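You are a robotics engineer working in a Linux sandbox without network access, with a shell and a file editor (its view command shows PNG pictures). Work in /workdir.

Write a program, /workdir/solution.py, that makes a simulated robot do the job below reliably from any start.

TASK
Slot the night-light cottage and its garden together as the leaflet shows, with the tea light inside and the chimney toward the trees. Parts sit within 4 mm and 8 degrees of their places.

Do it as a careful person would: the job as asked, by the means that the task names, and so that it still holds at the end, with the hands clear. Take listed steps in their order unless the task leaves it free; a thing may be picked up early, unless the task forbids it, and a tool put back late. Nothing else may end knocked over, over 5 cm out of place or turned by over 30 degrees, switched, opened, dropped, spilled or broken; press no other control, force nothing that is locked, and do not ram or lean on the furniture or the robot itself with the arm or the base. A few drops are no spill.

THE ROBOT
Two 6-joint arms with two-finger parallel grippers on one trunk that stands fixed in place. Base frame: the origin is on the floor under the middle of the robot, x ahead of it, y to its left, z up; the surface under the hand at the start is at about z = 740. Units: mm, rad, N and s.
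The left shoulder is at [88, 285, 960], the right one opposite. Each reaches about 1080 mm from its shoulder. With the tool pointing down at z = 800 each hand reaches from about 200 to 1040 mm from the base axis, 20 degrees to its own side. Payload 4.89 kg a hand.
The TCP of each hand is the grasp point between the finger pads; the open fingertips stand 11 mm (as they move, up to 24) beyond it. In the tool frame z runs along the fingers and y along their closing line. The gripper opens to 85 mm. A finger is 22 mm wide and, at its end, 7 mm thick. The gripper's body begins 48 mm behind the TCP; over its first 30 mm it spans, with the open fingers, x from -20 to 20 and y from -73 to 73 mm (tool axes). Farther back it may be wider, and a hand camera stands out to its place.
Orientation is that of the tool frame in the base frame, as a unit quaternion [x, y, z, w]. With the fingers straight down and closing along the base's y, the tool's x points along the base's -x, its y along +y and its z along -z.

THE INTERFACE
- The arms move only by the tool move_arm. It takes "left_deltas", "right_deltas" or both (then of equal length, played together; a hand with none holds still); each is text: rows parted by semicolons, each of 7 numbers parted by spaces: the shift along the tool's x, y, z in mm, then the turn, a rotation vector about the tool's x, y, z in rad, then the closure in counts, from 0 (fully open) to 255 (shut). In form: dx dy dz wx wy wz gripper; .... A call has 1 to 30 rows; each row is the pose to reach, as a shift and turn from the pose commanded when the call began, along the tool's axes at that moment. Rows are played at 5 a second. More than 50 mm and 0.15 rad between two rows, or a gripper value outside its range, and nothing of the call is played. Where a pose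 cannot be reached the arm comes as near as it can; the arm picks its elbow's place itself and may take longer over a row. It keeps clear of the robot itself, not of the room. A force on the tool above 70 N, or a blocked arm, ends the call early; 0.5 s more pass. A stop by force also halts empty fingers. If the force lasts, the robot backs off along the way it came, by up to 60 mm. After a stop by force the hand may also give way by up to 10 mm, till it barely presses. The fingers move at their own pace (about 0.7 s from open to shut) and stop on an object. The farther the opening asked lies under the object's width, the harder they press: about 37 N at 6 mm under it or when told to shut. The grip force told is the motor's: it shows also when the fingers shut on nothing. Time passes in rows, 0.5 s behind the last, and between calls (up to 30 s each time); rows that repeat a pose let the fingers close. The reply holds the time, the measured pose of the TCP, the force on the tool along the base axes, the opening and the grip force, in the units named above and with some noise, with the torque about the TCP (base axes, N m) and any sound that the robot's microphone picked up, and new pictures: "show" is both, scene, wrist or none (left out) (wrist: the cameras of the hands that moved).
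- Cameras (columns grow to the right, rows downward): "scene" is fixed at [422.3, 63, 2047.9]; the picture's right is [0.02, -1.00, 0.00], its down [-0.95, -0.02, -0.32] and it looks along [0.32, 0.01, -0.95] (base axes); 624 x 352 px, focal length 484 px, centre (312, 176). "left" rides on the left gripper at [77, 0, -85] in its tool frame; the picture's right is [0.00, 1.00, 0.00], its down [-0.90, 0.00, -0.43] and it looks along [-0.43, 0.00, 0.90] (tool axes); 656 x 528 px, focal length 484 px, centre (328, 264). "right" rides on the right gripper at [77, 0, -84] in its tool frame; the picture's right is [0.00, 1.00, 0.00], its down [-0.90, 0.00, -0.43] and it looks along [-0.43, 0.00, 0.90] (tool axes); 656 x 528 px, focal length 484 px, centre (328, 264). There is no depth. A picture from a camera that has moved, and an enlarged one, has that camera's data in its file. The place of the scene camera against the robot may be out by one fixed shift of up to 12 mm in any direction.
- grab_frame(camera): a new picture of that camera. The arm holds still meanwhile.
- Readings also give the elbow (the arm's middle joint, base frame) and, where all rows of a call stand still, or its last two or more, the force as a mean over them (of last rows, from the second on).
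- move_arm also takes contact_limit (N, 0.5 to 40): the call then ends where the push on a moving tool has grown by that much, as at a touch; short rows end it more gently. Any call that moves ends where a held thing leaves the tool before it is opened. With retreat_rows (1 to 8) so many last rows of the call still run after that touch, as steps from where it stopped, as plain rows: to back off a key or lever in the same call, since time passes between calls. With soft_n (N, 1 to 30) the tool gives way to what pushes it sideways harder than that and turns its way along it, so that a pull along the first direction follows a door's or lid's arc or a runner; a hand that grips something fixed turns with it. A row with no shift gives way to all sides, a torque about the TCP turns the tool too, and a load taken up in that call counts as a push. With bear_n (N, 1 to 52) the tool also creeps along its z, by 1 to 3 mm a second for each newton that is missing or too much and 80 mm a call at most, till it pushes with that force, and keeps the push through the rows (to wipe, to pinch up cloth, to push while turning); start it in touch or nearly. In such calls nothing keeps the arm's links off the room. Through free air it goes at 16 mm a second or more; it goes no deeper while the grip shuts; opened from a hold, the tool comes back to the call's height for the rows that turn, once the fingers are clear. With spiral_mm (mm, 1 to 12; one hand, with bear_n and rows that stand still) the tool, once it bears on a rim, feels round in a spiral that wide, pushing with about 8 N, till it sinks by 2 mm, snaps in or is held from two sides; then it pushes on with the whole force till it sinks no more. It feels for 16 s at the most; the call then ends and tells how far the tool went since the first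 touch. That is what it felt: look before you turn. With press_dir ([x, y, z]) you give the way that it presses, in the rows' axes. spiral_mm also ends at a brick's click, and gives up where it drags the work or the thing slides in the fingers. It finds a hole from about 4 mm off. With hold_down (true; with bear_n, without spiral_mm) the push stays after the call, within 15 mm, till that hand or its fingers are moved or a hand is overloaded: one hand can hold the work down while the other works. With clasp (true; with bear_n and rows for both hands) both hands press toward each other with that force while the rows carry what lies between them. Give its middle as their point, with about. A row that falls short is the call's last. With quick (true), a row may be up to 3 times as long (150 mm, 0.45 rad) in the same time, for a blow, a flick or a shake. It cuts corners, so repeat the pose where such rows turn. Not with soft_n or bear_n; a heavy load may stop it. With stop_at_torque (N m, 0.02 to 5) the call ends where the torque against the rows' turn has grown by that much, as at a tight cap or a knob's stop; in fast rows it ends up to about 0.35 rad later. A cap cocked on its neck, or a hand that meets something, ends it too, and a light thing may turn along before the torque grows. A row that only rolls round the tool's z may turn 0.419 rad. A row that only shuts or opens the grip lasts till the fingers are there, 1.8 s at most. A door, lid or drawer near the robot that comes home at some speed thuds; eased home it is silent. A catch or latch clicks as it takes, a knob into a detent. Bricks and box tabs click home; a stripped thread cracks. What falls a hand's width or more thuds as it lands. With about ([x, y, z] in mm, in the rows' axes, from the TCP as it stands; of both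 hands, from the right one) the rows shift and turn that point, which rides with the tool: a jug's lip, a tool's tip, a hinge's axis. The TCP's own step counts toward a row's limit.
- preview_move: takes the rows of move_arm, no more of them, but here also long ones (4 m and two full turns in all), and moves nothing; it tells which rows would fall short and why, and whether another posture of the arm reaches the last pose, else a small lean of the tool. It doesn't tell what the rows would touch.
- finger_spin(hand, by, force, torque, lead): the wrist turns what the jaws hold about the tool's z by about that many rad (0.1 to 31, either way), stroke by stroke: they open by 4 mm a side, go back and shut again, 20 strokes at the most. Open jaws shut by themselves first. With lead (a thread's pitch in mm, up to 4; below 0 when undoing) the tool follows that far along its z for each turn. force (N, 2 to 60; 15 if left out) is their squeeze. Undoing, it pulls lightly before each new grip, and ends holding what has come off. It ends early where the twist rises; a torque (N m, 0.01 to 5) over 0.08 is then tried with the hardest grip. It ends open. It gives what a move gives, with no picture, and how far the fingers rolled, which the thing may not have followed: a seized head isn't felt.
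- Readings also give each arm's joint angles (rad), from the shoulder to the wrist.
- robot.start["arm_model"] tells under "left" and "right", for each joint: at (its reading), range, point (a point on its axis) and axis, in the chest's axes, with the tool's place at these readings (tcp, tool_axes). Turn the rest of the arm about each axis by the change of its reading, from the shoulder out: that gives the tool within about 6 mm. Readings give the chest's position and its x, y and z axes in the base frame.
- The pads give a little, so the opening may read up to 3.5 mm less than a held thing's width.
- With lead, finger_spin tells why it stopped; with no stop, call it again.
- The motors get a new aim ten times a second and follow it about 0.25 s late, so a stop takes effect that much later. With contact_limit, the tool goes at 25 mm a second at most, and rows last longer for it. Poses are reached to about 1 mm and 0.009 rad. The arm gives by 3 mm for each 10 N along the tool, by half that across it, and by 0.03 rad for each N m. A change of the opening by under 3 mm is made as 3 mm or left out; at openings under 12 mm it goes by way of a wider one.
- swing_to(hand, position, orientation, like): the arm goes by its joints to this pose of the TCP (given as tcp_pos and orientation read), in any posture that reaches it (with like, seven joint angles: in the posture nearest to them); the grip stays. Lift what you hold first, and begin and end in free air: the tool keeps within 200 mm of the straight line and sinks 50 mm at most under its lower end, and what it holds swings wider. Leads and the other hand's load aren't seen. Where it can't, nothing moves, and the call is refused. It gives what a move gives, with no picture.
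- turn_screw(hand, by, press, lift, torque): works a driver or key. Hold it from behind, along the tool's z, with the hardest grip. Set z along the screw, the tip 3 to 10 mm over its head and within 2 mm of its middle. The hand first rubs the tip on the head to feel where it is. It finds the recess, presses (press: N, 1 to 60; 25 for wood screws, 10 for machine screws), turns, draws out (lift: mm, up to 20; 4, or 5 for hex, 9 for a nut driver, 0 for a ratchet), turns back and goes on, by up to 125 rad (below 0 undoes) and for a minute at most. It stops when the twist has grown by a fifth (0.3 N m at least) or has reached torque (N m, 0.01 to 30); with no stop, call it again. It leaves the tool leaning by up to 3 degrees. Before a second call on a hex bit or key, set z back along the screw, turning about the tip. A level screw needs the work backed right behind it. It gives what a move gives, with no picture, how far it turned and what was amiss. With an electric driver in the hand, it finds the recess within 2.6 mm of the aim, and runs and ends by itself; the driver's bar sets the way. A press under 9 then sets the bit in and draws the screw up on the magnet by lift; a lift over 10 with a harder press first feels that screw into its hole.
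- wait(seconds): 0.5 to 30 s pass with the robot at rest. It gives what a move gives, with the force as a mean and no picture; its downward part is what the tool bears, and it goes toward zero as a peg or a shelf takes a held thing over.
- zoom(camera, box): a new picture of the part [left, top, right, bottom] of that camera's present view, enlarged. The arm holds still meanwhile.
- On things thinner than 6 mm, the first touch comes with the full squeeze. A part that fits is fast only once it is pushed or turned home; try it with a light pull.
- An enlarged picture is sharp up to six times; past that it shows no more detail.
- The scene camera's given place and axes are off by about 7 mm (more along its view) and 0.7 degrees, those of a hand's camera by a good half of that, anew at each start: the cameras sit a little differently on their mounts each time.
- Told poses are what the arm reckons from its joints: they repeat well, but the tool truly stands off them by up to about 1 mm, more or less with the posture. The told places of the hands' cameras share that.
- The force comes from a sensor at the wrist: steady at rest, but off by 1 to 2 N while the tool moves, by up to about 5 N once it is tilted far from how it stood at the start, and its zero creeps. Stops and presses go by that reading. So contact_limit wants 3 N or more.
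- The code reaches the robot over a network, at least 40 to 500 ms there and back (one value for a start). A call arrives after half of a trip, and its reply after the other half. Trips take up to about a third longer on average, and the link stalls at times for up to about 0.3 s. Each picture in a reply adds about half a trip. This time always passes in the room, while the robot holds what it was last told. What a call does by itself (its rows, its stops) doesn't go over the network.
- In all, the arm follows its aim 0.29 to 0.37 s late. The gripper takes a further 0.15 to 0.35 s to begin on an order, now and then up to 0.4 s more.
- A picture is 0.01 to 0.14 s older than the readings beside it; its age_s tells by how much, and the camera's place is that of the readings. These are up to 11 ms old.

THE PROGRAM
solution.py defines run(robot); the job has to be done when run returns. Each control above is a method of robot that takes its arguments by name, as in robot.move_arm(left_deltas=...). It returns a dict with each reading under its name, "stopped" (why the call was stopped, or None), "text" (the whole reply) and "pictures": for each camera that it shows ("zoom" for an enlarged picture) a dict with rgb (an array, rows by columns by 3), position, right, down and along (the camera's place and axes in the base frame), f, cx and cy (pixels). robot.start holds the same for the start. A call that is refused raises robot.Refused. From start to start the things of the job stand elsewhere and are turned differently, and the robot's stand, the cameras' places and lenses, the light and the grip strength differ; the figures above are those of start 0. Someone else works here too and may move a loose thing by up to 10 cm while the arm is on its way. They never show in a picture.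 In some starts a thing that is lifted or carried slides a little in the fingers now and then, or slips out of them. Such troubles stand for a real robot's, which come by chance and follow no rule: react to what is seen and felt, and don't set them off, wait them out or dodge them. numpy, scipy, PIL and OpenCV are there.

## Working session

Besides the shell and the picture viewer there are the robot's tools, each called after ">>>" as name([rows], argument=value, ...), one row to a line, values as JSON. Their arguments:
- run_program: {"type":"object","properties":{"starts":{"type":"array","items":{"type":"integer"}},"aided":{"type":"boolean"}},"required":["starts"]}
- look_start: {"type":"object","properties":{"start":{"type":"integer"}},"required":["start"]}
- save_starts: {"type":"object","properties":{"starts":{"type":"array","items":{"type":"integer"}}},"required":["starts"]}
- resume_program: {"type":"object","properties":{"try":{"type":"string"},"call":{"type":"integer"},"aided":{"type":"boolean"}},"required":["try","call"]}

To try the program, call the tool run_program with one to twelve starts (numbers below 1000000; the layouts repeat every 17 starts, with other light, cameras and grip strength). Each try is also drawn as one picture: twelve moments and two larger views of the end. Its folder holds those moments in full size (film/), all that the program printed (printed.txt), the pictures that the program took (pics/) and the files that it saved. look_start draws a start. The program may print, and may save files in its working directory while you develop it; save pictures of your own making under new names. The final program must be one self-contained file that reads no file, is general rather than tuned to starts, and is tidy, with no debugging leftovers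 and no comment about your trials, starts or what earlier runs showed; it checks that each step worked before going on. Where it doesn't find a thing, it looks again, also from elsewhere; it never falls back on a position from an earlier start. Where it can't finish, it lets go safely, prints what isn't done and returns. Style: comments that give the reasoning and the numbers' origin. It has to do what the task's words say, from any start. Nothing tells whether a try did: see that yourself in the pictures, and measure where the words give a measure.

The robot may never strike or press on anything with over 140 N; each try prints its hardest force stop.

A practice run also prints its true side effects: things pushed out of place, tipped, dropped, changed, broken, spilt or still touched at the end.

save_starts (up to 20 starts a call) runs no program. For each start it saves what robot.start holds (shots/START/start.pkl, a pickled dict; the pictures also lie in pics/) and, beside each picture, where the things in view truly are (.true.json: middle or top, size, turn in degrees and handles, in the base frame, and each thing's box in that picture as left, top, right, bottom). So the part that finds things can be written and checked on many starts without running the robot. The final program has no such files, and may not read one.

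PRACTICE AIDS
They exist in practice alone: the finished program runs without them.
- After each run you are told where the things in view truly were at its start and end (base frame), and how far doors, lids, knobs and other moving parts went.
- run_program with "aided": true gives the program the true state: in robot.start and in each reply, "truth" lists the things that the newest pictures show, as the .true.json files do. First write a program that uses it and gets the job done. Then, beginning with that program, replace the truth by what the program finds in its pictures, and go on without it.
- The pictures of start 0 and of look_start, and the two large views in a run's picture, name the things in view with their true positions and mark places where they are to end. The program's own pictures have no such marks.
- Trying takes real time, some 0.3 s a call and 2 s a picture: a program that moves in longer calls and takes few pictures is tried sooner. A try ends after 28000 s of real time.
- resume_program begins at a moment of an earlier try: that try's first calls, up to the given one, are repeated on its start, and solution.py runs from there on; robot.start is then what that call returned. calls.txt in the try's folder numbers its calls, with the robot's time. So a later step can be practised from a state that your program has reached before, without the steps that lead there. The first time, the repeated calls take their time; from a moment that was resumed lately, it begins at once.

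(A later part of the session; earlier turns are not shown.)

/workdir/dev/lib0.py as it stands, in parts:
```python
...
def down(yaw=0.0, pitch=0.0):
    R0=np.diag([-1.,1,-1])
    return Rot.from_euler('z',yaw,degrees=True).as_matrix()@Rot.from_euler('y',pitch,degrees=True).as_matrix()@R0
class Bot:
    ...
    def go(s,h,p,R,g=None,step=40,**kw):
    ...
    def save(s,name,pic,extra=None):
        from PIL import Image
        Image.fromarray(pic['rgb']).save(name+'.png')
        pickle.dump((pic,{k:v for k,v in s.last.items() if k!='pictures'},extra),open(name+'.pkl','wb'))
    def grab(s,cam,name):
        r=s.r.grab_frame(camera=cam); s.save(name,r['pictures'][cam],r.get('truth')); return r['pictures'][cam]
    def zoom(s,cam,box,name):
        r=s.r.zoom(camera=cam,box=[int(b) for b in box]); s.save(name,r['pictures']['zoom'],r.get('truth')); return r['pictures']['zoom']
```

>>> run_program(starts=[0], aided=true)

```text
start 0: the program ran to its end; ended at 10 s after 12 calls; force stops 0; side effects: none; picture: runs/003_start0/film.png
truly, at the start (base frame, mm): cottage garden base middle [836.0, 76.0, 748.0], turned -83.0 degrees; battery tea light middle [821.0, 83.0, 773.0], turned 87.0 degrees; cottage door wall middle [832.0, 329.0, 778.0], turned -103.0 degrees; cottage window wall middle [872.0, 320.0, 778.0], turned -103.0 degrees; pink cottage gable middle [911.0, 311.0, 786.0], turned -103.0 degrees; pink cottage gable middle [950.0, 303.0, 786.0], turned -103.0 degrees; red cottage roof middle [716.0, 389.0, 771.0], turned 94.0 degrees; grey chimney middle [989.0, -160.0, 762.0], turned 20.0 degrees; green tree stem middle [935.0, -153.0, 781.0], turned -89.0 degrees; green tree crown middle [937.0, -237.0, 789.0], turned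 -89.0 degrees; teal tree stem middle [897.0, -238.0, 772.0], turned -89.0 degrees; teal tree crown middle [895.0, -154.0, 779.0], turned -89.0 degrees; white picket fence middle [815.0, -153.0, 762.0], turned -89.0 degrees; white picket fence middle [817.0, -243.0, 762.0], turned -89.0 degrees; white picket fence middle [856.0, -197.0, 762.0], turned -89.0 degrees; red toadstool middle [745.0, -86.0, 757.0], turned -124.0 degrees
truly, at the end (base frame, mm): cottage garden base middle [836.0, 76.0, 748.0], turned -83.0 degrees; battery tea light middle [821.0, 83.0, 773.0], turned 87.0 degrees; cottage door wall middle [832.0, 329.0, 778.0], turned -103.0 degrees; cottage window wall middle [872.0, 320.0, 778.0], turned -103.0 degrees; pink cottage gable middle [911.0, 311.0, 786.0], turned -103.0 degrees; pink cottage gable middle [950.0, 303.0, 786.0], turned -103.0 degrees; red cottage roof middle [716.0, 389.0, 771.0], turned 94.0 degrees; grey chimney middle [989.0, -160.0, 762.0], turned 20.0 degrees; green tree stem middle [935.0, -153.0, 781.0], turned -89.0 degrees; green tree crown middle [937.0, -237.0, 789.0], turned -89.0 degrees; teal tree stem middle [897.0, -238.0, 772.0], turned -89.0 degrees; teal tree crown middle [895.0, -154.0, 779.0], turned -89.0 degrees; white picket fence middle [815.0, -153.0, 762.0], turned -89.0 degrees; white picket fence middle [817.0, -243.0, 762.0], turned -89.0 degrees; white picket fence middle [856.0, -197.0, 762.0], turned -89.0 degrees; red toadstool middle [745.0, -86.0, 757.0], turned -124.0 degrees
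'centre': [815.0, -153.0, 762.0], 'size': [60.0, 5.0, 36.0], 'yaw': -89.0, 'tilt': 0, 'foot_top_z': [744.0, 780.0]}, {'name': 'white picket fence', 'centre': [817.0, -243.0, 762.0], 'size': [60.0, 5.0, 36.0], 'yaw': -89.0, 'tilt': 0, 'foot_top_z': [744.0, 780.0]}, {'name': 'white picket fence', 'centre': [856.0, -197.0, 762.0], 'size': [60.0, 5.0, 36.0], 'yaw': -89.0, 'tilt': 0, 'foot_top_z': [744.0, 780.0]}, {'name': 'red toadstool', 'centre': [745.0, -86.0, 757.0], 'size': [22.0, 22.0, 34.0], 'yaw': -124.0, 'tilt': 0, 'foot_top_z': [740.0, 774.0]}]
time_s: 3.8
left_tcp_pos: [999.5, 169.7, 1019.5]
left_orientation: [-0.002, 0.966, 0.0, 0.258]
left_wrist_force: [1.4, -1.6, 0.9]
left_ft_torque: [0.19, 0.21, 0.17]
left_opening: 85.2
left_grip_force: 0.2
left_joint angles: [0.14, 1.042, 0.0, 0.513, 2.073, 1.642, 0.124]
left_elbow: [423.1, 362.1, 1174.1]
right_tcp_pos: [706.8, -267.6, 1004.5]
right_orientation: [0.0, 1.0, 0.0, 0.0]
right_wrist_force: [0.0, 0.0, -0.2]
right_ft_torque: [0.02, -0.01, -0.01]
right_opening: 85.2
right_grip_force: 0.2
right_joint angles: [0.03, 0.417, 0.0, 1.415, 1.834, 1.571, 0.03]
right_elbow: [232.1, -408.0, 1347.9]
left joints allow a turn about the tool's z of: [3.142, -2.793]
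chest position: [0.1, 0.0, 959.8]
chest axes: [[1.0, -0.0001, 0.0], [0.0001, 1.0, 0.0], [0.0, 0.0, 1.0]]
time_s: 9.8
left_tcp_pos: [798.2, 114.1, 961.7]
left_orientation: [0.002, 0.984, -0.001, -0.177]
left_wrist_force: [-0.3, 0.8, -0.2]
left_ft_torque: [-0.09, -0.01, 0.03]
left_opening: 85.2
left_grip_force: 0.0
left_joint angles: [0.202, 1.234, 0.0, 0.019, 0.904, 1.501, 0.187]
left_elbow: [451.1, 332.0, 1101.0]
left hand out of reach, approached as far as the arm can: row 6 (row 6: joint 3 at its end (1 is at the shoulder); short by 40.0 mm and 0.07 rad)
right_tcp_pos: [706.9, -267.5, 1004.4]
right_orientation: [0.0, 1.0, 0.0, 0.0]
right_wrist_force: [-0.4, 0.0, 0.2]
right_ft_torque: [0.0, -0.05, 0.0]
right_opening: 85.2
right_grip_force: 0.0
right_joint angles: [0.03, 0.419, 0.0, 1.415, 1.834, 1.571, 0.03]
right_elbow: [232.1, -408.0, 1347.9]
left joints allow a turn about the tool's z of: [3.142, -2.793]
chest position: [0.1, 0.0, 959.8]
chest axes: [[1.0, -0.0001, 0.0], [0.0001, 1.0, 0.0], [0.0, 0.0, 1.0]]
{'position': array([ 755.3,  115.1, 1067.4]), 'right': array([ 0.0047,  1.    , -0.0017]), 'down': array([ 0.9962, -0.0045,  0.0873]), 'along': array([ 0.0872, -0.002 , -0.9962]), 'f': 484.1, 'cx': 328.0, 'cy': 264.0, 'age_s': 0.113} (528, 656, 3)
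```

```bash
cd /workdir; ls -R runs/003_start0; cat runs/003_start0/calls.txt; head -c 1500 runs/003_start0/printed.txt
```

```text
runs/003_start0:
base.pkl
base.png
basez.pkl
basez.png
calls.txt
film
film.png
leaf.pkl
leaf.png
leaf0.pkl
leaf0.png
leaf1.pkl
leaf1.png
leaf2.pkl
leaf2.png
leaf3.pkl
leaf3.png
pics
printed.txt
solution.py
z_base.pkl
z_base.png
z_leaf.pkl
z_leaf.png

runs/003_start0/film:
00_0s.png
01_0s.png
02_5s.png
03_5s.png
04_5s.png
05_5s.png
06_10s.png
07_10s.png
08_10s.png
09_10s.png
10_10s.png
11_10s.png

runs/003_start0/pics:
000_left.json
000_left.png
000_right.json
000_right.png
000_scene.json
000_scene.png
001_zoom.json
001_zoom.png
002_zoom.json
002_zoom.png
004_left.json
004_left.png
005_zoom.json
005_zoom.png
006_zoom.json
006_zoom.png
007_zoom.json
007_zoom.png
008_zoom.json
008_zoom.png
012_left.json
012_left.png
013_zoom.json
013_zoom.png
1 0.1 s zoom
2 0.3 s zoom
3 3.8 s move_arm
4 3.9 s grab_frame
5 4.2 s zoom
6 4.5 s zoom
7 4.9 s zoom
8 5.2 s zoom
9 7.6 s move_arm
10 9.8 s move_arm
11 9.9 s grab_frame
12 10.2 s zoom
[{'name': 'cottage garden base', 'centre': [836.0, 76.0, 748.0], 'size': [244.0, 160.0, 16.0], 'yaw': -83.0, 'tilt': 0, 'foot_top_z': [740.0, 756.0]}, {'name': 'battery tea light', 'centre': [821.0, 83.0, 773.0], 'size': [38.0, 38.0, 34.0], 'yaw': 87.0, 'tilt': 0, 'foot_top_z': [756.0, 790.0]}, {'name': 'cottage door wall', 'centre': [832.0, 329.0, 778.0], 'size': [112.0, 5.0, 66.0], 'yaw': -103.0, 'tilt': 0, 'foot_top_z': [744.0, 811.0]}, {'name': 'cottage window wall', 'centre': [872.0, 320.0, 778.0], 'size': [112.0, 5.0, 66.0], 'yaw': -103.0, 'tilt': 0, 'foot_top_z': [744.0, 811.0]}, {'name': 'pink cottage gable', 'centre': [911.0, 311.0, 786.0], 'size': [80.0, 5.0, 83.0], 'yaw': -103.0, 'tilt': 0, 'foot_top_z': [744.0,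 827.0]}, {'name': 'pink cottage gable', 'centre': [950.0, 303.0, 786.0], 'size': [80.0, 5.0, 83.0], 'yaw': -103.0, 'tilt': 0, 'foot_top_z': [744.0, 827.0]}, {'name': 'red cottage roof', 'centre': [716.0, 389.0, 771.0], 'size': [124.0, 98.0, 61.0], 'yaw': 94.0, 'tilt': 0, 'foot_top_z': [740.0, 801.0]}, {'name': 'grey chimney', 'centre': [989.0, -160.0, 762.0], 'size': [18.0, 20.0, 44.0], 'yaw': 20.0, 'tilt': 0, 'foot_top_z': [740.0, 784.0]}, {'name': 'green tree stem', 'centre': [935.0, -153.0, 781.0], 'size': [50.0, 5.0, 72.0], 'yaw': -89.0, 'tilt': 0, 'foot_top_z': [744.0, 817.0]}, {'name': 'green tree crown', 'centre': [937.0, -237.0, 789.0], 'size': [50.0, 5.0, 90.0], 'yaw': -89.0, 'tilt': 0, 'foot_top_z': [744.0, 834.0]}, {'name': 'teal tree stem', 'cen
```

View /workdir/runs/003_start0/film.png

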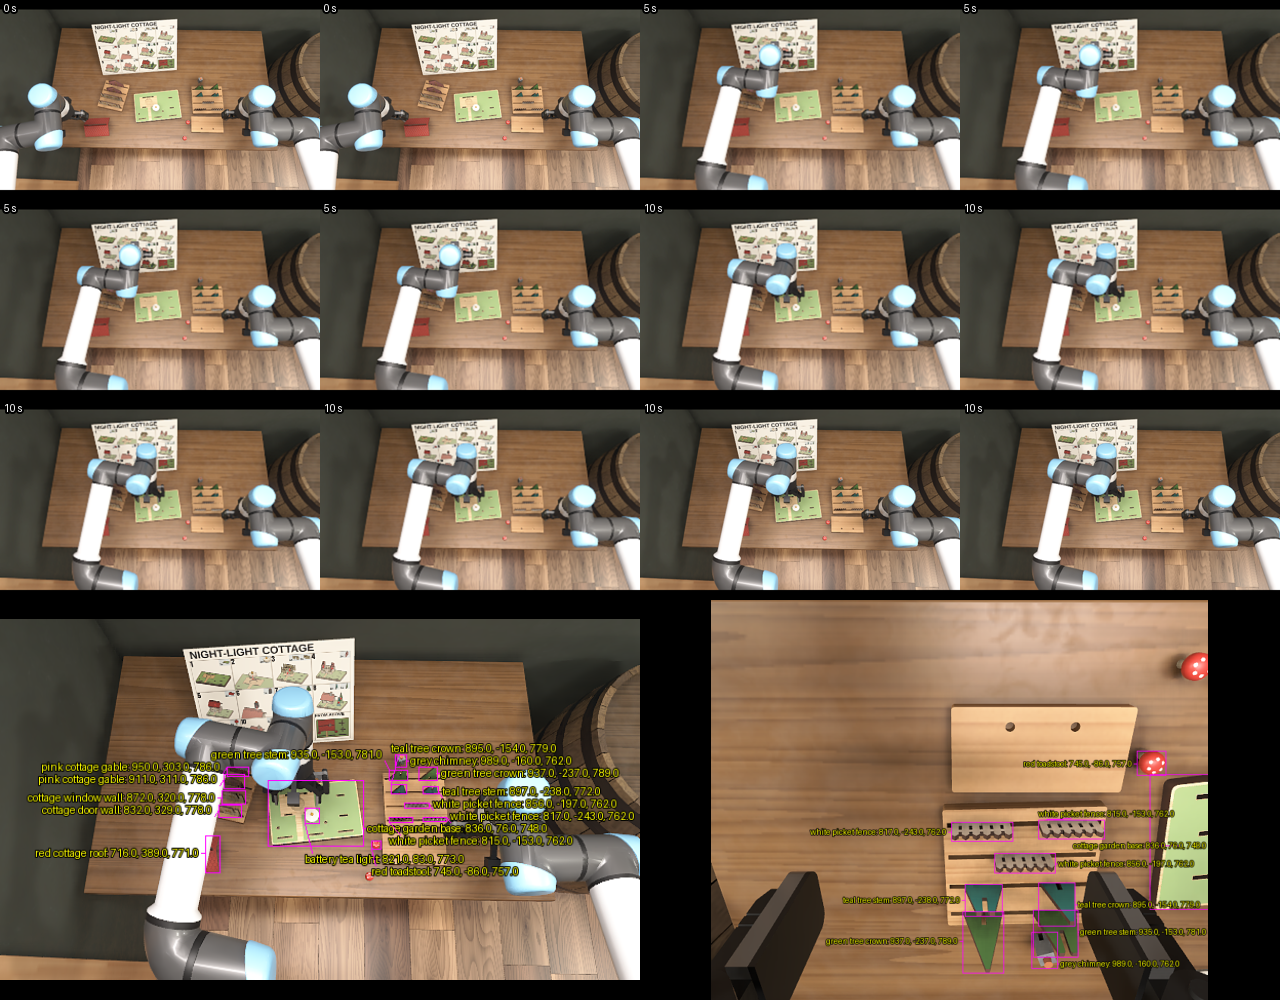

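View /workdir/runs/003_start0/z_leaf.png

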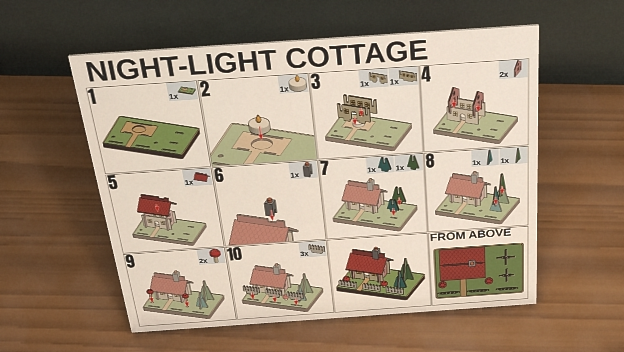

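View /workdir/runs/003_start0/leaf.png

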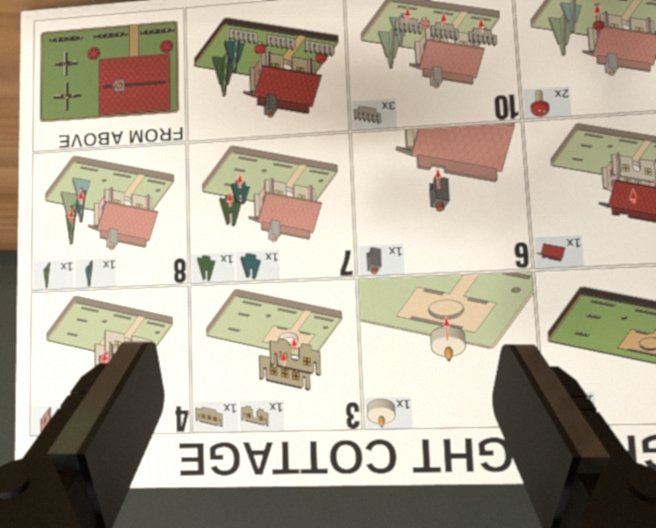

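View /workdir/runs/003_start0/base.png

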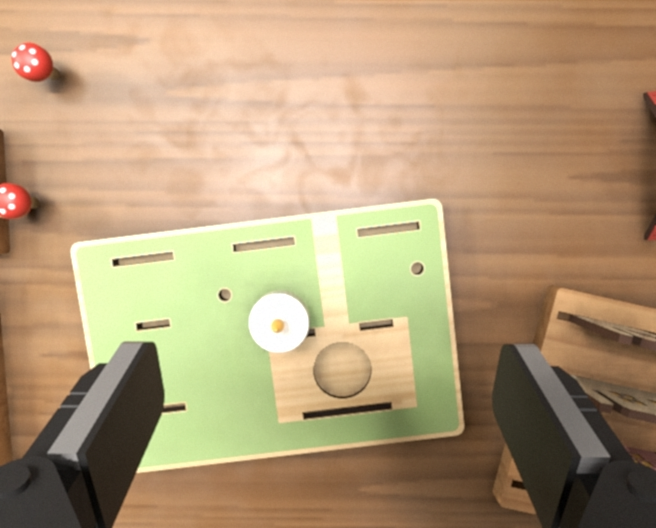

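```bash
cd /workdir; cat dev/lib0.py > solution.py; cat >> solution.py <<'E'
def proj(pic,P):
    d=np.array(P,float)-pic['position']
    z=d@pic['along']
    return np.array([pic['cx']+pic['f']*(d@pic['right'])/z, pic['cy']+pic['f']*(d@pic['down'])/z]),z
def zoomat(b,h,P,size,name):
    pic=b.r.grab_frame(camera=h)['pictures'][h]
    (u,v),z=proj(pic,P); w=size*pic['f']/z/2; hh=w*528/656
    u=np.clip(u,w,656-w); v=np.clip(v,hh,528-hh)
    b.zoom(h,[u-w,v-hh,u+w,v+hh],name)
def look(b,h,P,dist,yaw,pitch):
    R=down(yaw,pitch)
    al=R@np.array([-0.43,0,0.9]); dn=R@np.array([-0.9,0,-0.43])
    d=al-0.2*dn; d/=np.linalg.norm(d)
    cam=np.array(P)-d*dist
    r=b.go(h,cam-R@np.array([77,0,-85.]),R)
    print(r[h+'_tcp_pos'],[l for l in r['text'].split('\n') if 'reach' in l])
def run(robot):
    b=Bot(robot)
    r=b.go('left',[1000,170,1020],down(0,-30))
    for n,(x,y) in dict(top=(108,78),done=(268,70),p10=(435,60),p8=(108,215),p7=(272,210),p6=(440,200),p3=(275,355),p2=(450,352)).items():
        b.zoom('left',[x-88,max(0,y-71),x+88,max(0,y-71)+142],'L'+n)
    r=b.go('left',[1000,200,1070],down(0,-20))
    b.grab('left','leafb')
    r=b.go('left',[750,300,1050],down(0,0))
    look(b,'left',[832,329,778],260,-13,-35); b.grab('left','walls'); zoomat(b,'left',[832,329,785],150,'wallsz')
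    r=b.go('left',[700,380,1000],down(0,0))
    look(b,'left',[716,389,771],260,4,-35); zoomat(b,'left',[716,389,771],170,'roof1')
    r=b.go('left',[700,500,1000],down(0,0))
    look(b,'left',[716,389,771],300,-86,-45); zoomat(b,'left',[716,389,771],170,'roof2')
    r=b.go('left',[700,500,1000],down(0,0))
    look(b,'right',[880,-195,770],280,1,-35); zoomat(b,'right',[880,-195,775],200,'trees')
    zoomat(b,'right',[816,-153,765],90,'fence')
    zoomat(b,'right',[745,-86,757],70,'toad')
E
```

```text
(no output)
```

>>> run_program(starts=[0])

```text
start 0: the program ran to its end; ended at 27 s after 32 calls; force stops 0; side effects: none; picture: runs/004_start0/film.png
truly, at the start (base frame, mm): cottage garden base middle [836.0, 76.0, 748.0], turned -83.0 degrees; battery tea light middle [821.0, 83.0, 773.0], turned 87.0 degrees; cottage door wall middle [832.0, 329.0, 778.0], turned -103.0 degrees; cottage window wall middle [872.0, 320.0, 778.0], turned -103.0 degrees; pink cottage gable middle [911.0, 311.0, 786.0], turned -103.0 degrees; pink cottage gable middle [950.0, 303.0, 786.0], turned -103.0 degrees; red cottage roof middle [716.0, 389.0, 771.0], turned 94.0 degrees; grey chimney middle [989.0, -160.0, 762.0], turned 20.0 degrees; green tree stem middle [935.0, -153.0, 781.0], turned -89.0 degrees; green tree crown middle [937.0, -237.0, 789.0], turned -89.0 degrees; teal tree stem middle [897.0, -238.0, 772.0], turned -89.0 degrees; teal tree crown middle [895.0, -154.0, 779.0], turned -89.0 degrees; white picket fence middle [815.0, -153.0, 762.0], turned -89.0 degrees; white picket fence middle [817.0, -243.0, 762.0], turned -89.0 degrees; white picket fence middle [856.0, -197.0, 762.0], turned -89.0 degrees; red toadstool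 middle [745.0, -86.0, 757.0], turned -124.0 degrees
truly, at the end (base frame, mm): cottage garden base middle [836.0, 76.0, 748.0], turned -83.0 degrees; battery tea light middle [821.0, 83.0, 773.0], turned 87.0 degrees; cottage door wall middle [832.0, 329.0, 778.0], turned -103.0 degrees; cottage window wall middle [872.0, 320.0, 778.0], turned -103.0 degrees; pink cottage gable middle [911.0, 311.0, 786.0], turned -103.0 degrees; pink cottage gable middle [950.0, 303.0, 786.0], turned -103.0 degrees; red cottage roof middle [716.0, 389.0, 771.0], turned 94.0 degrees; grey chimney middle [989.0, -160.0, 762.0], turned 20.0 degrees; green tree stem middle [935.0, -153.0, 781.0], turned -89.0 degrees; green tree crown middle [937.0, -237.0, 789.0], turned -89.0 degrees; teal tree stem middle [897.0, -238.0, 772.0], turned -89.0 degrees; teal tree crown middle [895.0, -154.0, 779.0], turned -89.0 degrees; white picket fence middle [815.0, -153.0, 762.0], turned -89.0 degrees; white picket fence middle [817.0, -243.0, 762.0], turned -89.0 degrees; white picket fence middle [856.0, -197.0, 762.0], turned -89.0 degrees; red toadstool middle [745.0, -86.0, 757.0], turned -124.0 degrees
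[749.6, 348.6, 921.9] []
[631.6, 383.2, 915.9] []
[702.2, 508.9, 972.8] []
[779.6, -196.6, 927.5] []
```

```bash
cd /workdir; cat > dev/mm.py <<'E'
import sys,numpy as np
from PIL import Image, ImageDraw
# mm.py out cols width rot files...
out=sys.argv[1]; cols=int(sys.argv[2]); W=int(sys.argv[3]); rot=int(sys.argv[4]); fs=sys.argv[5:]
ims=[Image.open(f).convert('RGB') for f in fs]
ims=[i.rotate(rot,expand=True) if rot else i for i in ims]
ims=[i.resize((W,int(i.height*W/i.width)),Image.LANCZOS) for i in ims]
H=max(i.height for i in ims); rows=(len(ims)+cols-1)//cols
M=Image.new('RGB',(W*cols,H*rows))
for k,(i,f) in enumerate(zip(ims,fs)):
    ImageDraw.Draw(i).text((3,3),'/'.join(f.split('/')[-2:])[-40:],fill=(255,255,0))
    M.paste(i,(k%cols*W,k//cols*H))
M.save(out)
E
R=runs/004_start0; python3 dev/mm.py dev/a.png 3 520 180 $R/Lp2.png $R/Lp3.png $R/Lp6.png $R/Lp7.png $R/Lp8.png $R/Lp10.png $R/Ldone.png $R/Ltop.png $R/leafb.png
python3 dev/mm.py dev/b.png 3 520 180 $R/wallsz.png $R/roof1.png $R/roof2.png $R/trees.png $R/fence.png $R/toad.png
```

```text
(no output)
```

View /workdir/dev/a.png

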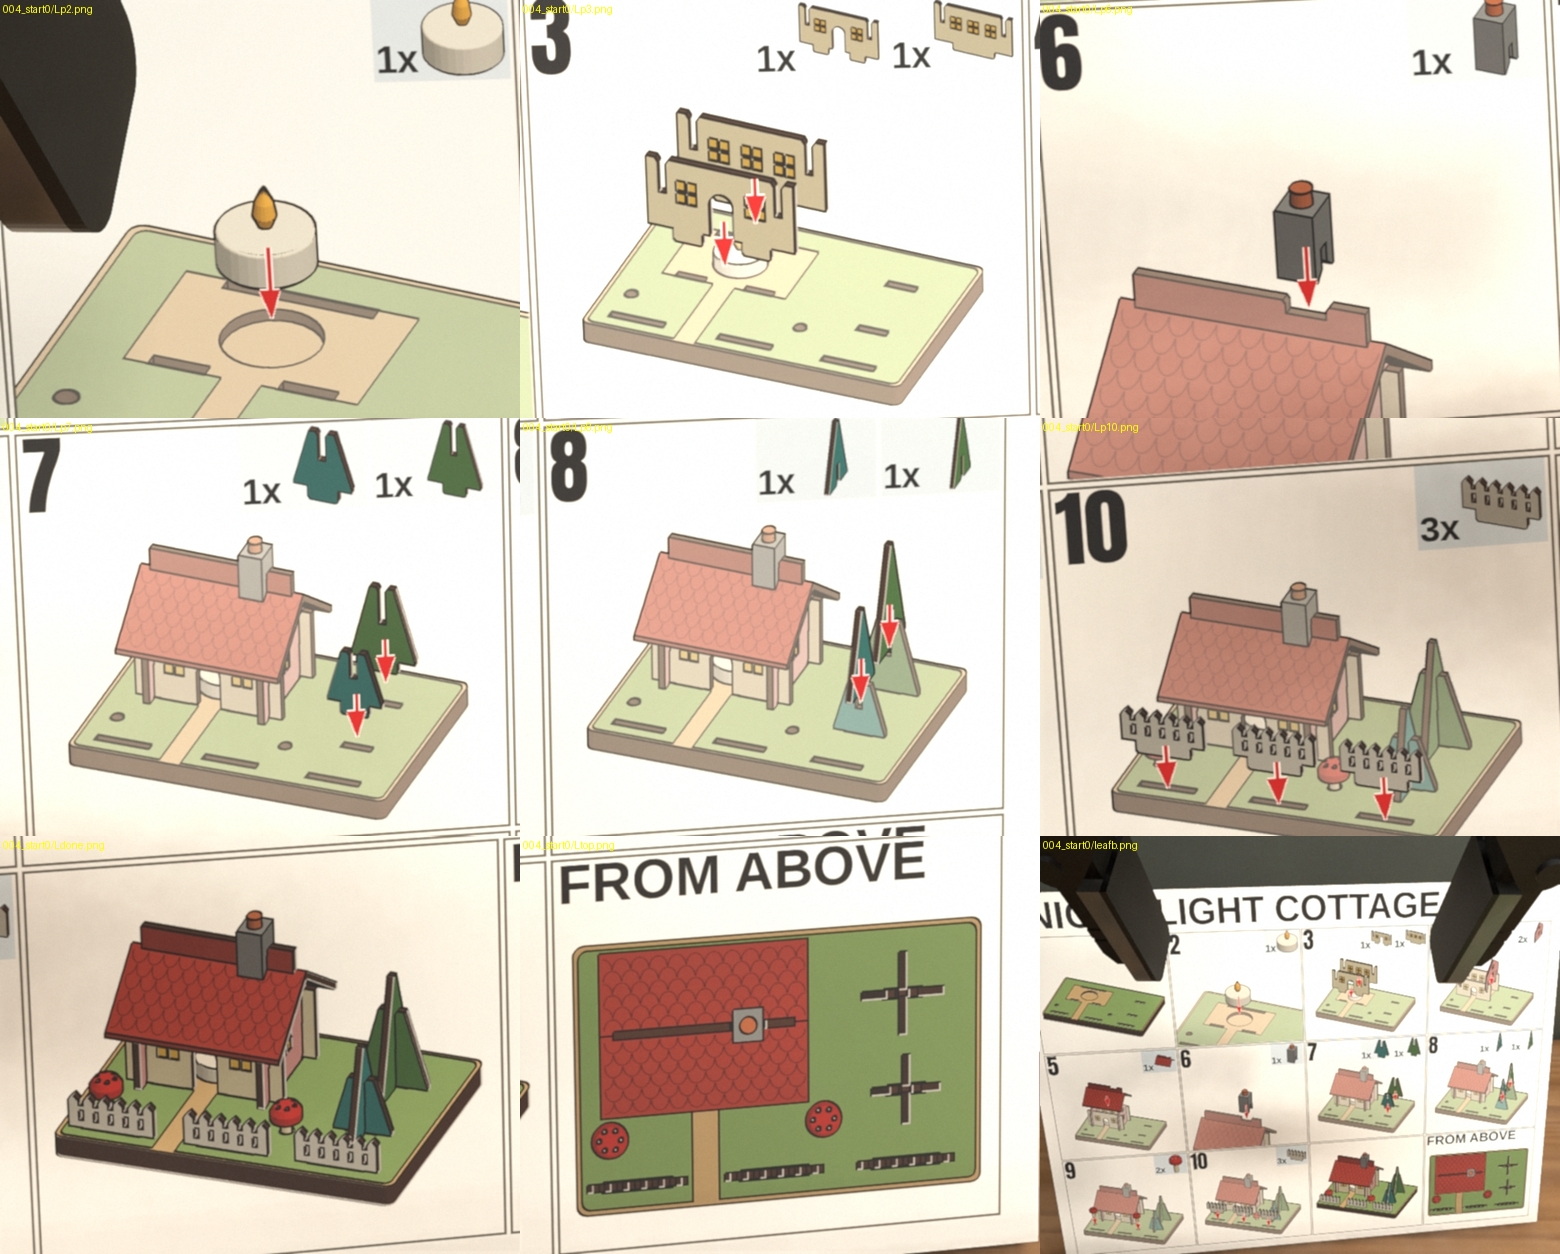

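View /workdir/dev/b.png

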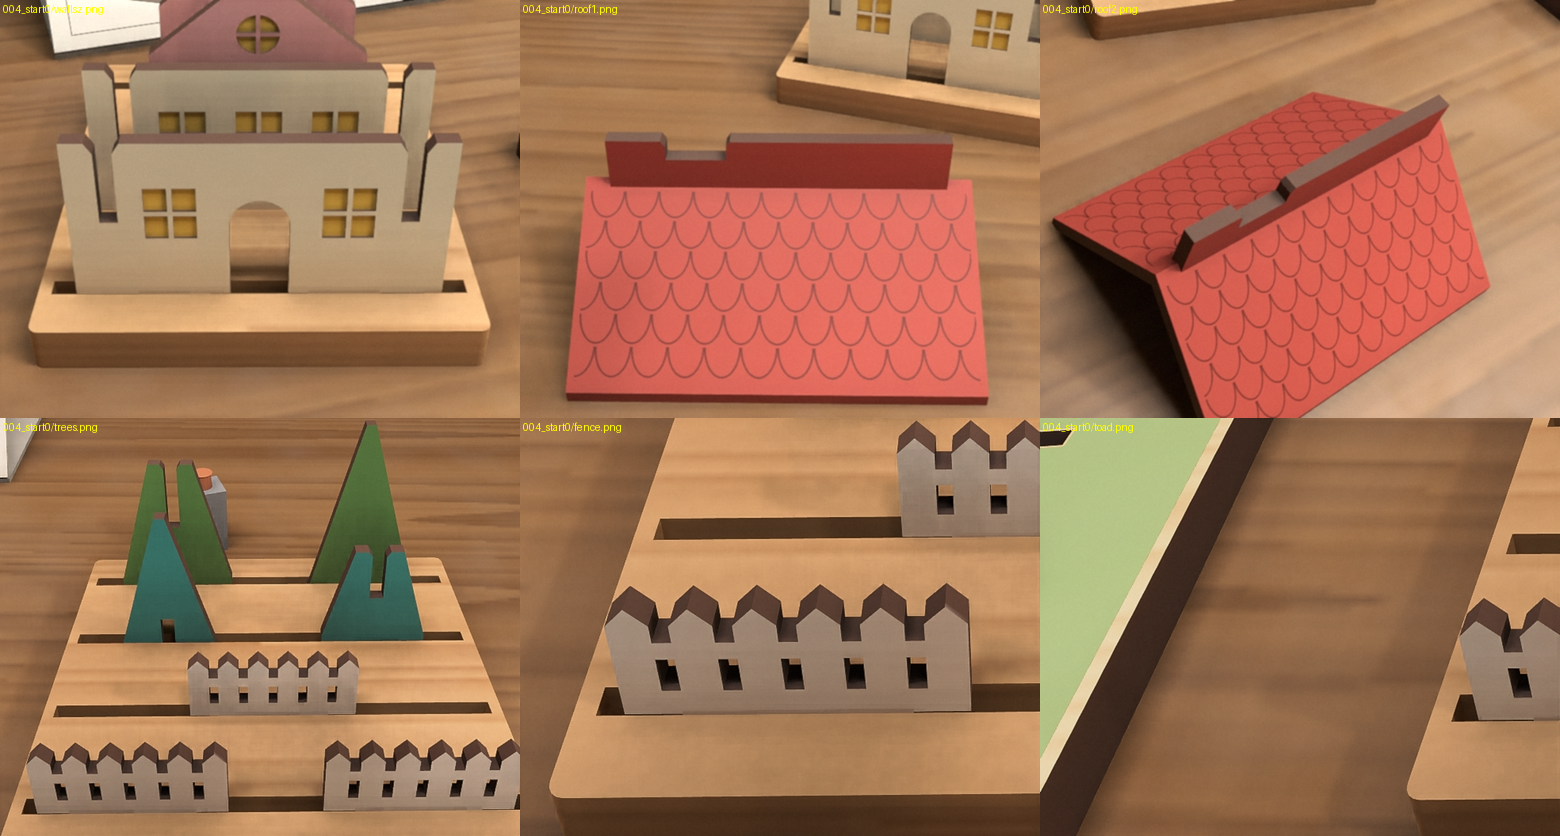

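```bash
cd /workdir; cat > dev/t1.py <<'E'
import pickle,numpy as np
from scipy.spatial.transform import Rotation as Rot
np.set_printoptions(precision=4,suppress=True,linewidth=200)
from PIL import Image
for s in range(0,17,2):
    d=pickle.load(open(f'shots/{s}/start.pkl','rb'))
    for h in ['left','right']:
        p=d['pictures'][h]; R=Rot.from_quat(d[h+'_orientation']).as_matrix()
        am=d['arm_model'][h]
        print(s,h,R.T@(p['position']-d[h+'_tcp_pos']),R.T@p['right'],R.T@p['along'],p['f'], np.array(am['tcp'])+d['chest position']-d[h+'_tcp_pos'], am['point'][0])
ims=[]
for s in range(6):
    d=pickle.load(open(f'shots/{s}/start.pkl','rb'))
    ims.append(np.vstack([d['pictures'][h]['rgb'] for h in ['left','right']]))
Image.fromarray(np.vstack([np.hstack(ims[:3]),np.hstack(ims[3:])])).resize((1230,1320)).save('dev/a.png')
E
python3 dev/t1.py
```

```text
0 left [ 77.4   0.4 -84.9] [-0.0016  1.      0.0013] [-0.4296 -0.0019  0.903 ] 484.1 [ 0.   0.2 -0.2] [60.0, 420.0, 0.0]
0 right [ 76.7  -0.2 -83.8] [-0.0009  1.      0.0015] [-0.4308 -0.0018  0.9024] 484.1 [ 0.2  0.2 -0.2] [60.0, -420.0, 0.0]
2 left [ 77.1   0.3 -84.6] [ 0.      1.     -0.0021] [-0.4302  0.0018  0.9028] 484.1 [ 0.  -0.3  0.1] [60.0, 420.0, 0.0]
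2 right [ 76.9  -0.2 -83.3] [-0.0005  1.     -0.0016] [-0.4301  0.0012  0.9028] 484.1 [ 0.1  0.2 -0.2] [60.0, -420.0, 0.0]
4 left [ 77.4697  -0.1452 -84.5452] [-0.0004  1.      0.0007] [-0.4299 -0.0009  0.9028] 484.1 [0.1 0.  0. ] [60.0, 420.0, 0.0]
4 right [ 76.599   -0.5532 -83.7   ] [0.0014 1.     0.0001] [-0.4295  0.0006  0.903 ] 484.1 [0.2 0.1 0.1] [60.0, -420.0, 0.0]
6 left [ 77.5  -0.5 -84.5] [-0.0004  1.      0.0011] [-0.4308 -0.0011  0.9024] 484.1 [-0.1  0.2  0. ] [60.0, 420.0, 0.0]
6 right [ 76.4   0.  -83.3] [-0.0005  1.      0.0009] [-0.4305 -0.0011  0.9026] 484.1 [-0.1  0.3 -0.2] [60.0, -420.0, 0.0]
8 left [ 76.2  -0.7 -84.3] [-0.0005  1.      0.0006] [-0.4312 -0.0006  0.9022] 484.1 [ 0.1 -0.3  0.1] [60.0, 420.0, 0.0]
8 right [ 76.9   0.9 -83.2] [-0.0006  1.     -0.0001] [-0.4317 -0.0002  0.9021] 484.1 [-0.1  0.1  0. ] [60.0, -420.0, 0.0]
10 left [ 76.6686  -0.8    -84.2468] [-0.0013  1.     -0.0022] [-0.4324  0.0013  0.9017] 484.1 [ 0.1  0.1 -0.3] [60.0, 420.0, 0.0]
10 right [ 76.299    0.5526 -83.5   ] [-0.0016  1.     -0.0026] [-0.432   0.0015  0.9019] 484.1 [ 0. -0.  0.] [60.0, -420.0, 0.0]
12 left [ 77.3004   0.2144 -84.4996] [0.0002 1.     0.001 ] [-0.4308 -0.0008  0.9024] 484.1 [0. 0. 0.] [60.0, 420.0, 0.0]
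12 right [ 76.9  -0.2 -83.7] [0.0002 1.     0.    ] [-0.4313  0.0001  0.9022] 484.1 [-0.1  0.1  0.1] [60.0, -420.0, 0.0]
14 left [ 77.1   0.5 -84.4] [-0.0003  1.      0.    ] [-0.4309 -0.0001  0.9024] 484.1 [-0.1  0.2 -0.1] [60.0, 420.0, 0.0]
14 right [ 77.1676  -0.2    -83.7458] [-0.0006  1.      0.0006] [-0.4319 -0.0008  0.9019] 484.1 [0. 0. 0.] [60.0, -420.0, 0.0]
16 left [ 77.5  -0.6 -84.3] [-0.001   1.      0.0004] [-0.4301 -0.0008  0.9028] 484.1 [-0.2  0.2 -0.2] [60.0, 420.0, 0.0]
16 right [ 76.3325   0.0528 -83.8528] [-0.0011  1.      0.0009] [-0.4291 -0.0013  0.9033] 484.1 [0.2 0.2 0. ] [60.0, -420.0, 0.0]
```

View /workdir/dev/a.png

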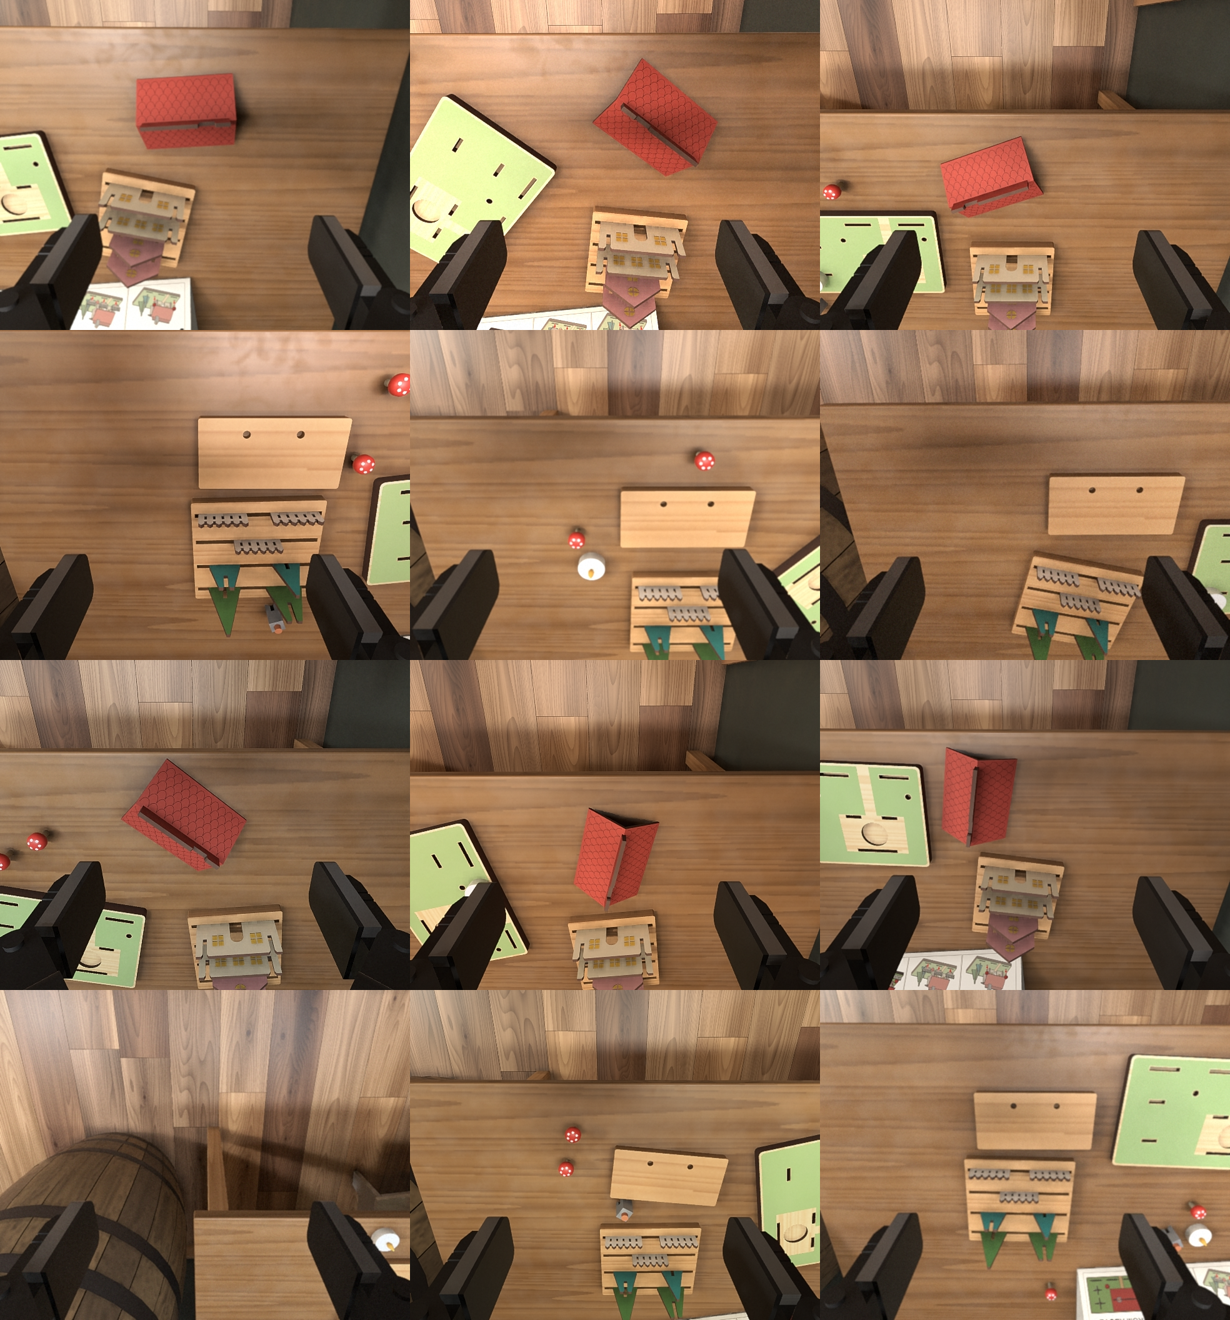

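```bash
cd /workdir; cat > dev/reach.py <<'E'
import pickle,numpy as np,json
from scipy.spatial.transform import Rotation as Rot
from lib0 import down
def margin(h,p,z):
    s=1 if h=='left' else -1
    B=np.array([60,420*s,960.]); W=np.array(p)-242*np.array(z)-B
    r=np.hypot(W[0],W[1]); a=np.arctan2(W[1],W[0])+s*np.arcsin(134/r)
    e=np.array([np.cos(a),np.sin(a),0]); n=np.array([-e[1],e[0],0])
    a6=np.cross(z,n); a6/=np.linalg.norm(a6)
    w=W-100*a6
    return 816.8-np.hypot(w@e,w[2])
def tz(yaw,t):
    d=np.array([np.cos(np.radians(yaw)),np.sin(np.radians(yaw)),0]); t=np.radians(t)
    return d*np.sin(t)+np.array([0,0,-1])*np.cos(t)
if __name__=='__main__':
  for s in range(17):
    T={}
    for c in ['scene','left','right']:
        for t in json.load(open(f'/workdir/shots/{s}/pics/000_{c}.true.json'))['things']:
            T[(t['name'],tuple(t['centre']))]=t
    T=list(T.values())
    b=[t for t in T if 'base' in t['name']][0]; y=np.radians(b['yaw']); U=np.array([np.cos(y),np.sin(y),0]); V=np.array([-U[1],U[0],0]); c=np.array(b['centre'][:2]+[0])
    def f(h,p,yaw):
        m=[margin(h,p,tz(yaw,t)) for t in (-30,0,30)]
        return '%4d/%4d'%(m[1],max(m))
    g=max([t for t in T if 'gable' in t['name']],key=lambda t:t['centre'][0])
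    o='%2d gable '%s+f('left',g['centre'][:2]+[850],g['yaw'])
    for n in ['green tree stem','green tree crown']:
        g=[t for t in T if t['name']==n][0]; o+=' '+n[11:]+' '+f('right',g['centre'][:2]+[850],g['yaw'])
    o+=' |'
    for n,h,u,v,z,dy in [('wall','left',-46,53,840,0),('gabA','left',0,26,880,90),('gabB','left',-92,26,880,90),('roof','left',-46,26,900,0),('tree','right',73,38,880,0),('crown','right',73,38,900,90),('fence','right',-86,-62,810,0),('chim','right',-16,26,920,0)]:
        o+=' %s '%n+f(h,c+u*U+v*V+[0,0,z],b['yaw']+dy)
    print(o)
E
cd dev; python3 reach.py
```

```text
 0 gable   18/  26 stem    1/  31 crown   19/  38 | wall   44/  96 gabA   38/ 143 gabB   80/ 190 roof   56/ 112 tree  -16/  24 crown  -20/  92 fence   13/  74 chim  -48/   5
 1 gable  -15/ -15 stem  -40/  -5 crown  -18/   5 | wall   45/ 162 gabA   78/ 103 gabB  -11/  11 roof   29/ 150 tree   63/  93 crown   59/ 180 fence  -69/ -29 chim   17/  59
 2 gable   -4/  14 stem  -17/  28 crown   12/  48 | wall    3/  49 gabA    1/ 108 gabB   38/ 151 roof   17/  66 tree   13/  60 crown    9/ 120 fence   33/ 100 chim  -23/  36
 3 gable  -16/  14 stem   -3/  16 crown    8/  15 | wall  -71/ -45 gabA  -64/  49 gabB  -41/  75 roof  -56/ -26 tree    0/  62 crown   -3/ 101 fence   -2/  76 chim  -45/  27
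 4 gable   -5/  20 stem  -38/ -13 crown  -21/  -8 | wall    6/  92 gabA   51/ 135 gabB  -17/  60 roof   13/ 105 tree  117/ 235 crown  112/ 144 fence  -52/  54 chim   20/ 140
 5 gable    7/  14 stem   25/  43 crown   37/  42 | wall   79/ 135 gabA   72/ 174 gabB  116/ 225 roof   90/ 150 tree  142/ 192 crown  136/ 249 fence  155/ 229 chim  100/ 166
 6 gable  -13/  18 stem  -19/  26 crown    9/  44 | wall  -10/  52 gabA  -19/  78 gabB   29/ 133 roof    1/  68 tree  -20/   5 crown  -25/  93 fence   31/  79 chim  -43/  -3
 7 gable   13/  22 stem   13/  42 crown   31/  48 | wall  -66/ -16 gabA  -68/  36 gabB  -29/  80 roof  -52/   0 tree  -44/  -7 crown  -48/  65 fence   -8/  49 chim  -73/ -23
 8 gable   -2/  47 stem  -37/   0 crown  -13/  13 | wall  165/ 278 gabA  105/ 143 gabB  190/ 233 roof  143/ 260 tree   28/ 120 crown   24/ 105 fence  226/ 309 chim   92/ 182
 9 gable  -19/  17 stem   -5/   6 crown    2/   2 | wall  -28/ -16 gabA  -16/ 101 gabB   -3/ 116 roof  -12/   1 tree   11/  88 crown    7/ 102 fence  -16/  72 chim  -45/  40
10 gable  -38/  -5 stem    9/  18 crown   14/  14 | wall  -22/  81 gabA   23/  76 gabB  -59/ -11 roof  -22/  88 tree  214/ 312 crown  208/ 286 fence   41/ 131 chim  126/ 230
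11 gable   22/  23 stem  -25/   8 crown   -4/  18 | wall  114/ 139 gabA   69/ 187 gabB   89/ 211 roof   75/ 103 tree  -24/  93 crown  -28/  -1 fence  107/ 216 chim   48/ 170
12 gable   -2/  12 stem  -49/  -6 crown  -22/   9 | wall   31/ 100 gabA   17/ 110 gabB   72/ 172 roof   41/ 116 tree  -80/ -64 crown  -84/  34 fence  -13/  24 chim  -95/ -65
13 gable  -10/   0 stem  -10/  19 crown    8/  26 | wall  117/ 174 gabA  108/ 210 gabB  154/ 263 roof  127/ 189 tree   46/  91 crown   42/ 156 fence   71/ 137 chim   11/  69
14 gable    2/  26 stem    3/   3 crown   -2/   7 | wall    0/  22 gabA    8/ 124 gabB   28/ 147 roof   15/  39 tree   25/  97 crown   21/ 121 fence    7/  93 chim  -27/  54
15 gable   28/  79 stem   -7/  24 crown   12/  32 | wall   39/  74 gabA   19/ 136 gabB   -8/ 104 roof    2/  39 tree  -33/  52 crown  -37/  48 fence   -1/  62 chim    7/  89
16 gable   10/  47 stem  -12/   6 crown    0/   6 | wall  112/ 188 gabA   53/ 145 gabB  112/ 211 roof   79/ 158 tree  -30/  87 crown  -34/ -14 fence  152/ 267 chim   48/ 171
```

```bash
cd /workdir; cat >> dev/lib0.py <<'E'
def proj(pic,P):
    d=np.array(P,float)-pic['position']
    z=d@pic['along']
    return np.array([pic['cx']+pic['f']*(d@pic['right'])/z, pic['cy']+pic['f']*(d@pic['down'])/z]),z
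def zoomat(b,h,P,size,name):
    pic=b.r.grab_frame(camera=h)['pictures'][h]
    (u,v),z=proj(pic,P); w=min(327,size*pic['f']/z/2); hh=w*528/656
    u=np.clip(u,w,656-w); v=np.clip(v,hh,528-hh)
    return b.zoom(h,[u-w,v-hh,u+w,v+hh],name)
def look(b,h,P,dist,yaw,pitch,off=0.2):
    R=down(yaw,pitch)
    al=R@np.array([-0.43,0,0.9]); dn=R@np.array([-0.9,0,-0.43])
    d=al-off*dn; d/=np.linalg.norm(d)
    cam=np.array(P)-d*dist
    r=b.go(h,cam-R@np.array([77,0,-85.]),R)
    l=[l for l in r['text'].split('\n') if 'reach' in l]
    if l: print(l)
def rep(r,h,tag=''):
    print(tag,r['time_s'],r[h+'_tcp_pos'],r[h+'_orientation'],'F',r[h+'_wrist_force'],'op',r[h+'_opening'],r[h+'_grip_force'],r['stopped'],[l for l in r['text'].split('\n') if not any(l.startswith(k) for k in ('left_','right_','chest','time_s','left joints','right joints'))])
def thing(robot,name,k=0):
    return [t for t in robot.start['truth'] if name in t['name']][k]
E
cat dev/lib0.py > solution.py; cat >> solution.py <<'E'
def run(robot):
    b=Bot(robot)
    C=np.array([730,-45,756.])
    for h,park in (('left',[600,350,1000]),('right',[600,-400,1000])):
        for i,(yaw,pitch,dist) in enumerate([(0,10,340),(-60,0,330),(-120,0,330),(-60,15,300),(0,-20,330),(60,0,330),(120,0,330),(60,15,300)]):
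            look(b,h,C,dist,yaw,pitch,0.22)
            rep(b.last,h)
            b.last=robot.wait(seconds=1.0); rep(b.last,h,'   ')
            b.grab(h,f'cal_{h}{i}')
            if i in (0,):
                for j,(x,y) in enumerate([(110,0),(328,0),(110,150),(328,150)]):
                    b.zoom(h,[x,y,x+240,y+193],f'calz_{h}{j}')
        b.go(h,park,down(0))
    b.go('left',[700,100,950],down(90))
    look(b,'right',[700,100,1000],330,90,-65,0.15)
    for g in (0,100,150,190,220,240,255):
        r=b.go('left',[700,100,950],down(90),g); b.last=robot.wait(seconds=1.0); rep(b.last,'left',g)
        if g in (0,150,190,240): zoomat(b,'right',[700,100,1010],240,f'grip{g}')
        if g in (0,190,240): b.grab('left',f'own{g}')
    b.go('left',[700,100,950],down(0),240)
    zoomat(b,'right',[680,100,1010],280,f'gripside')
E
```

```text
(no output)
```

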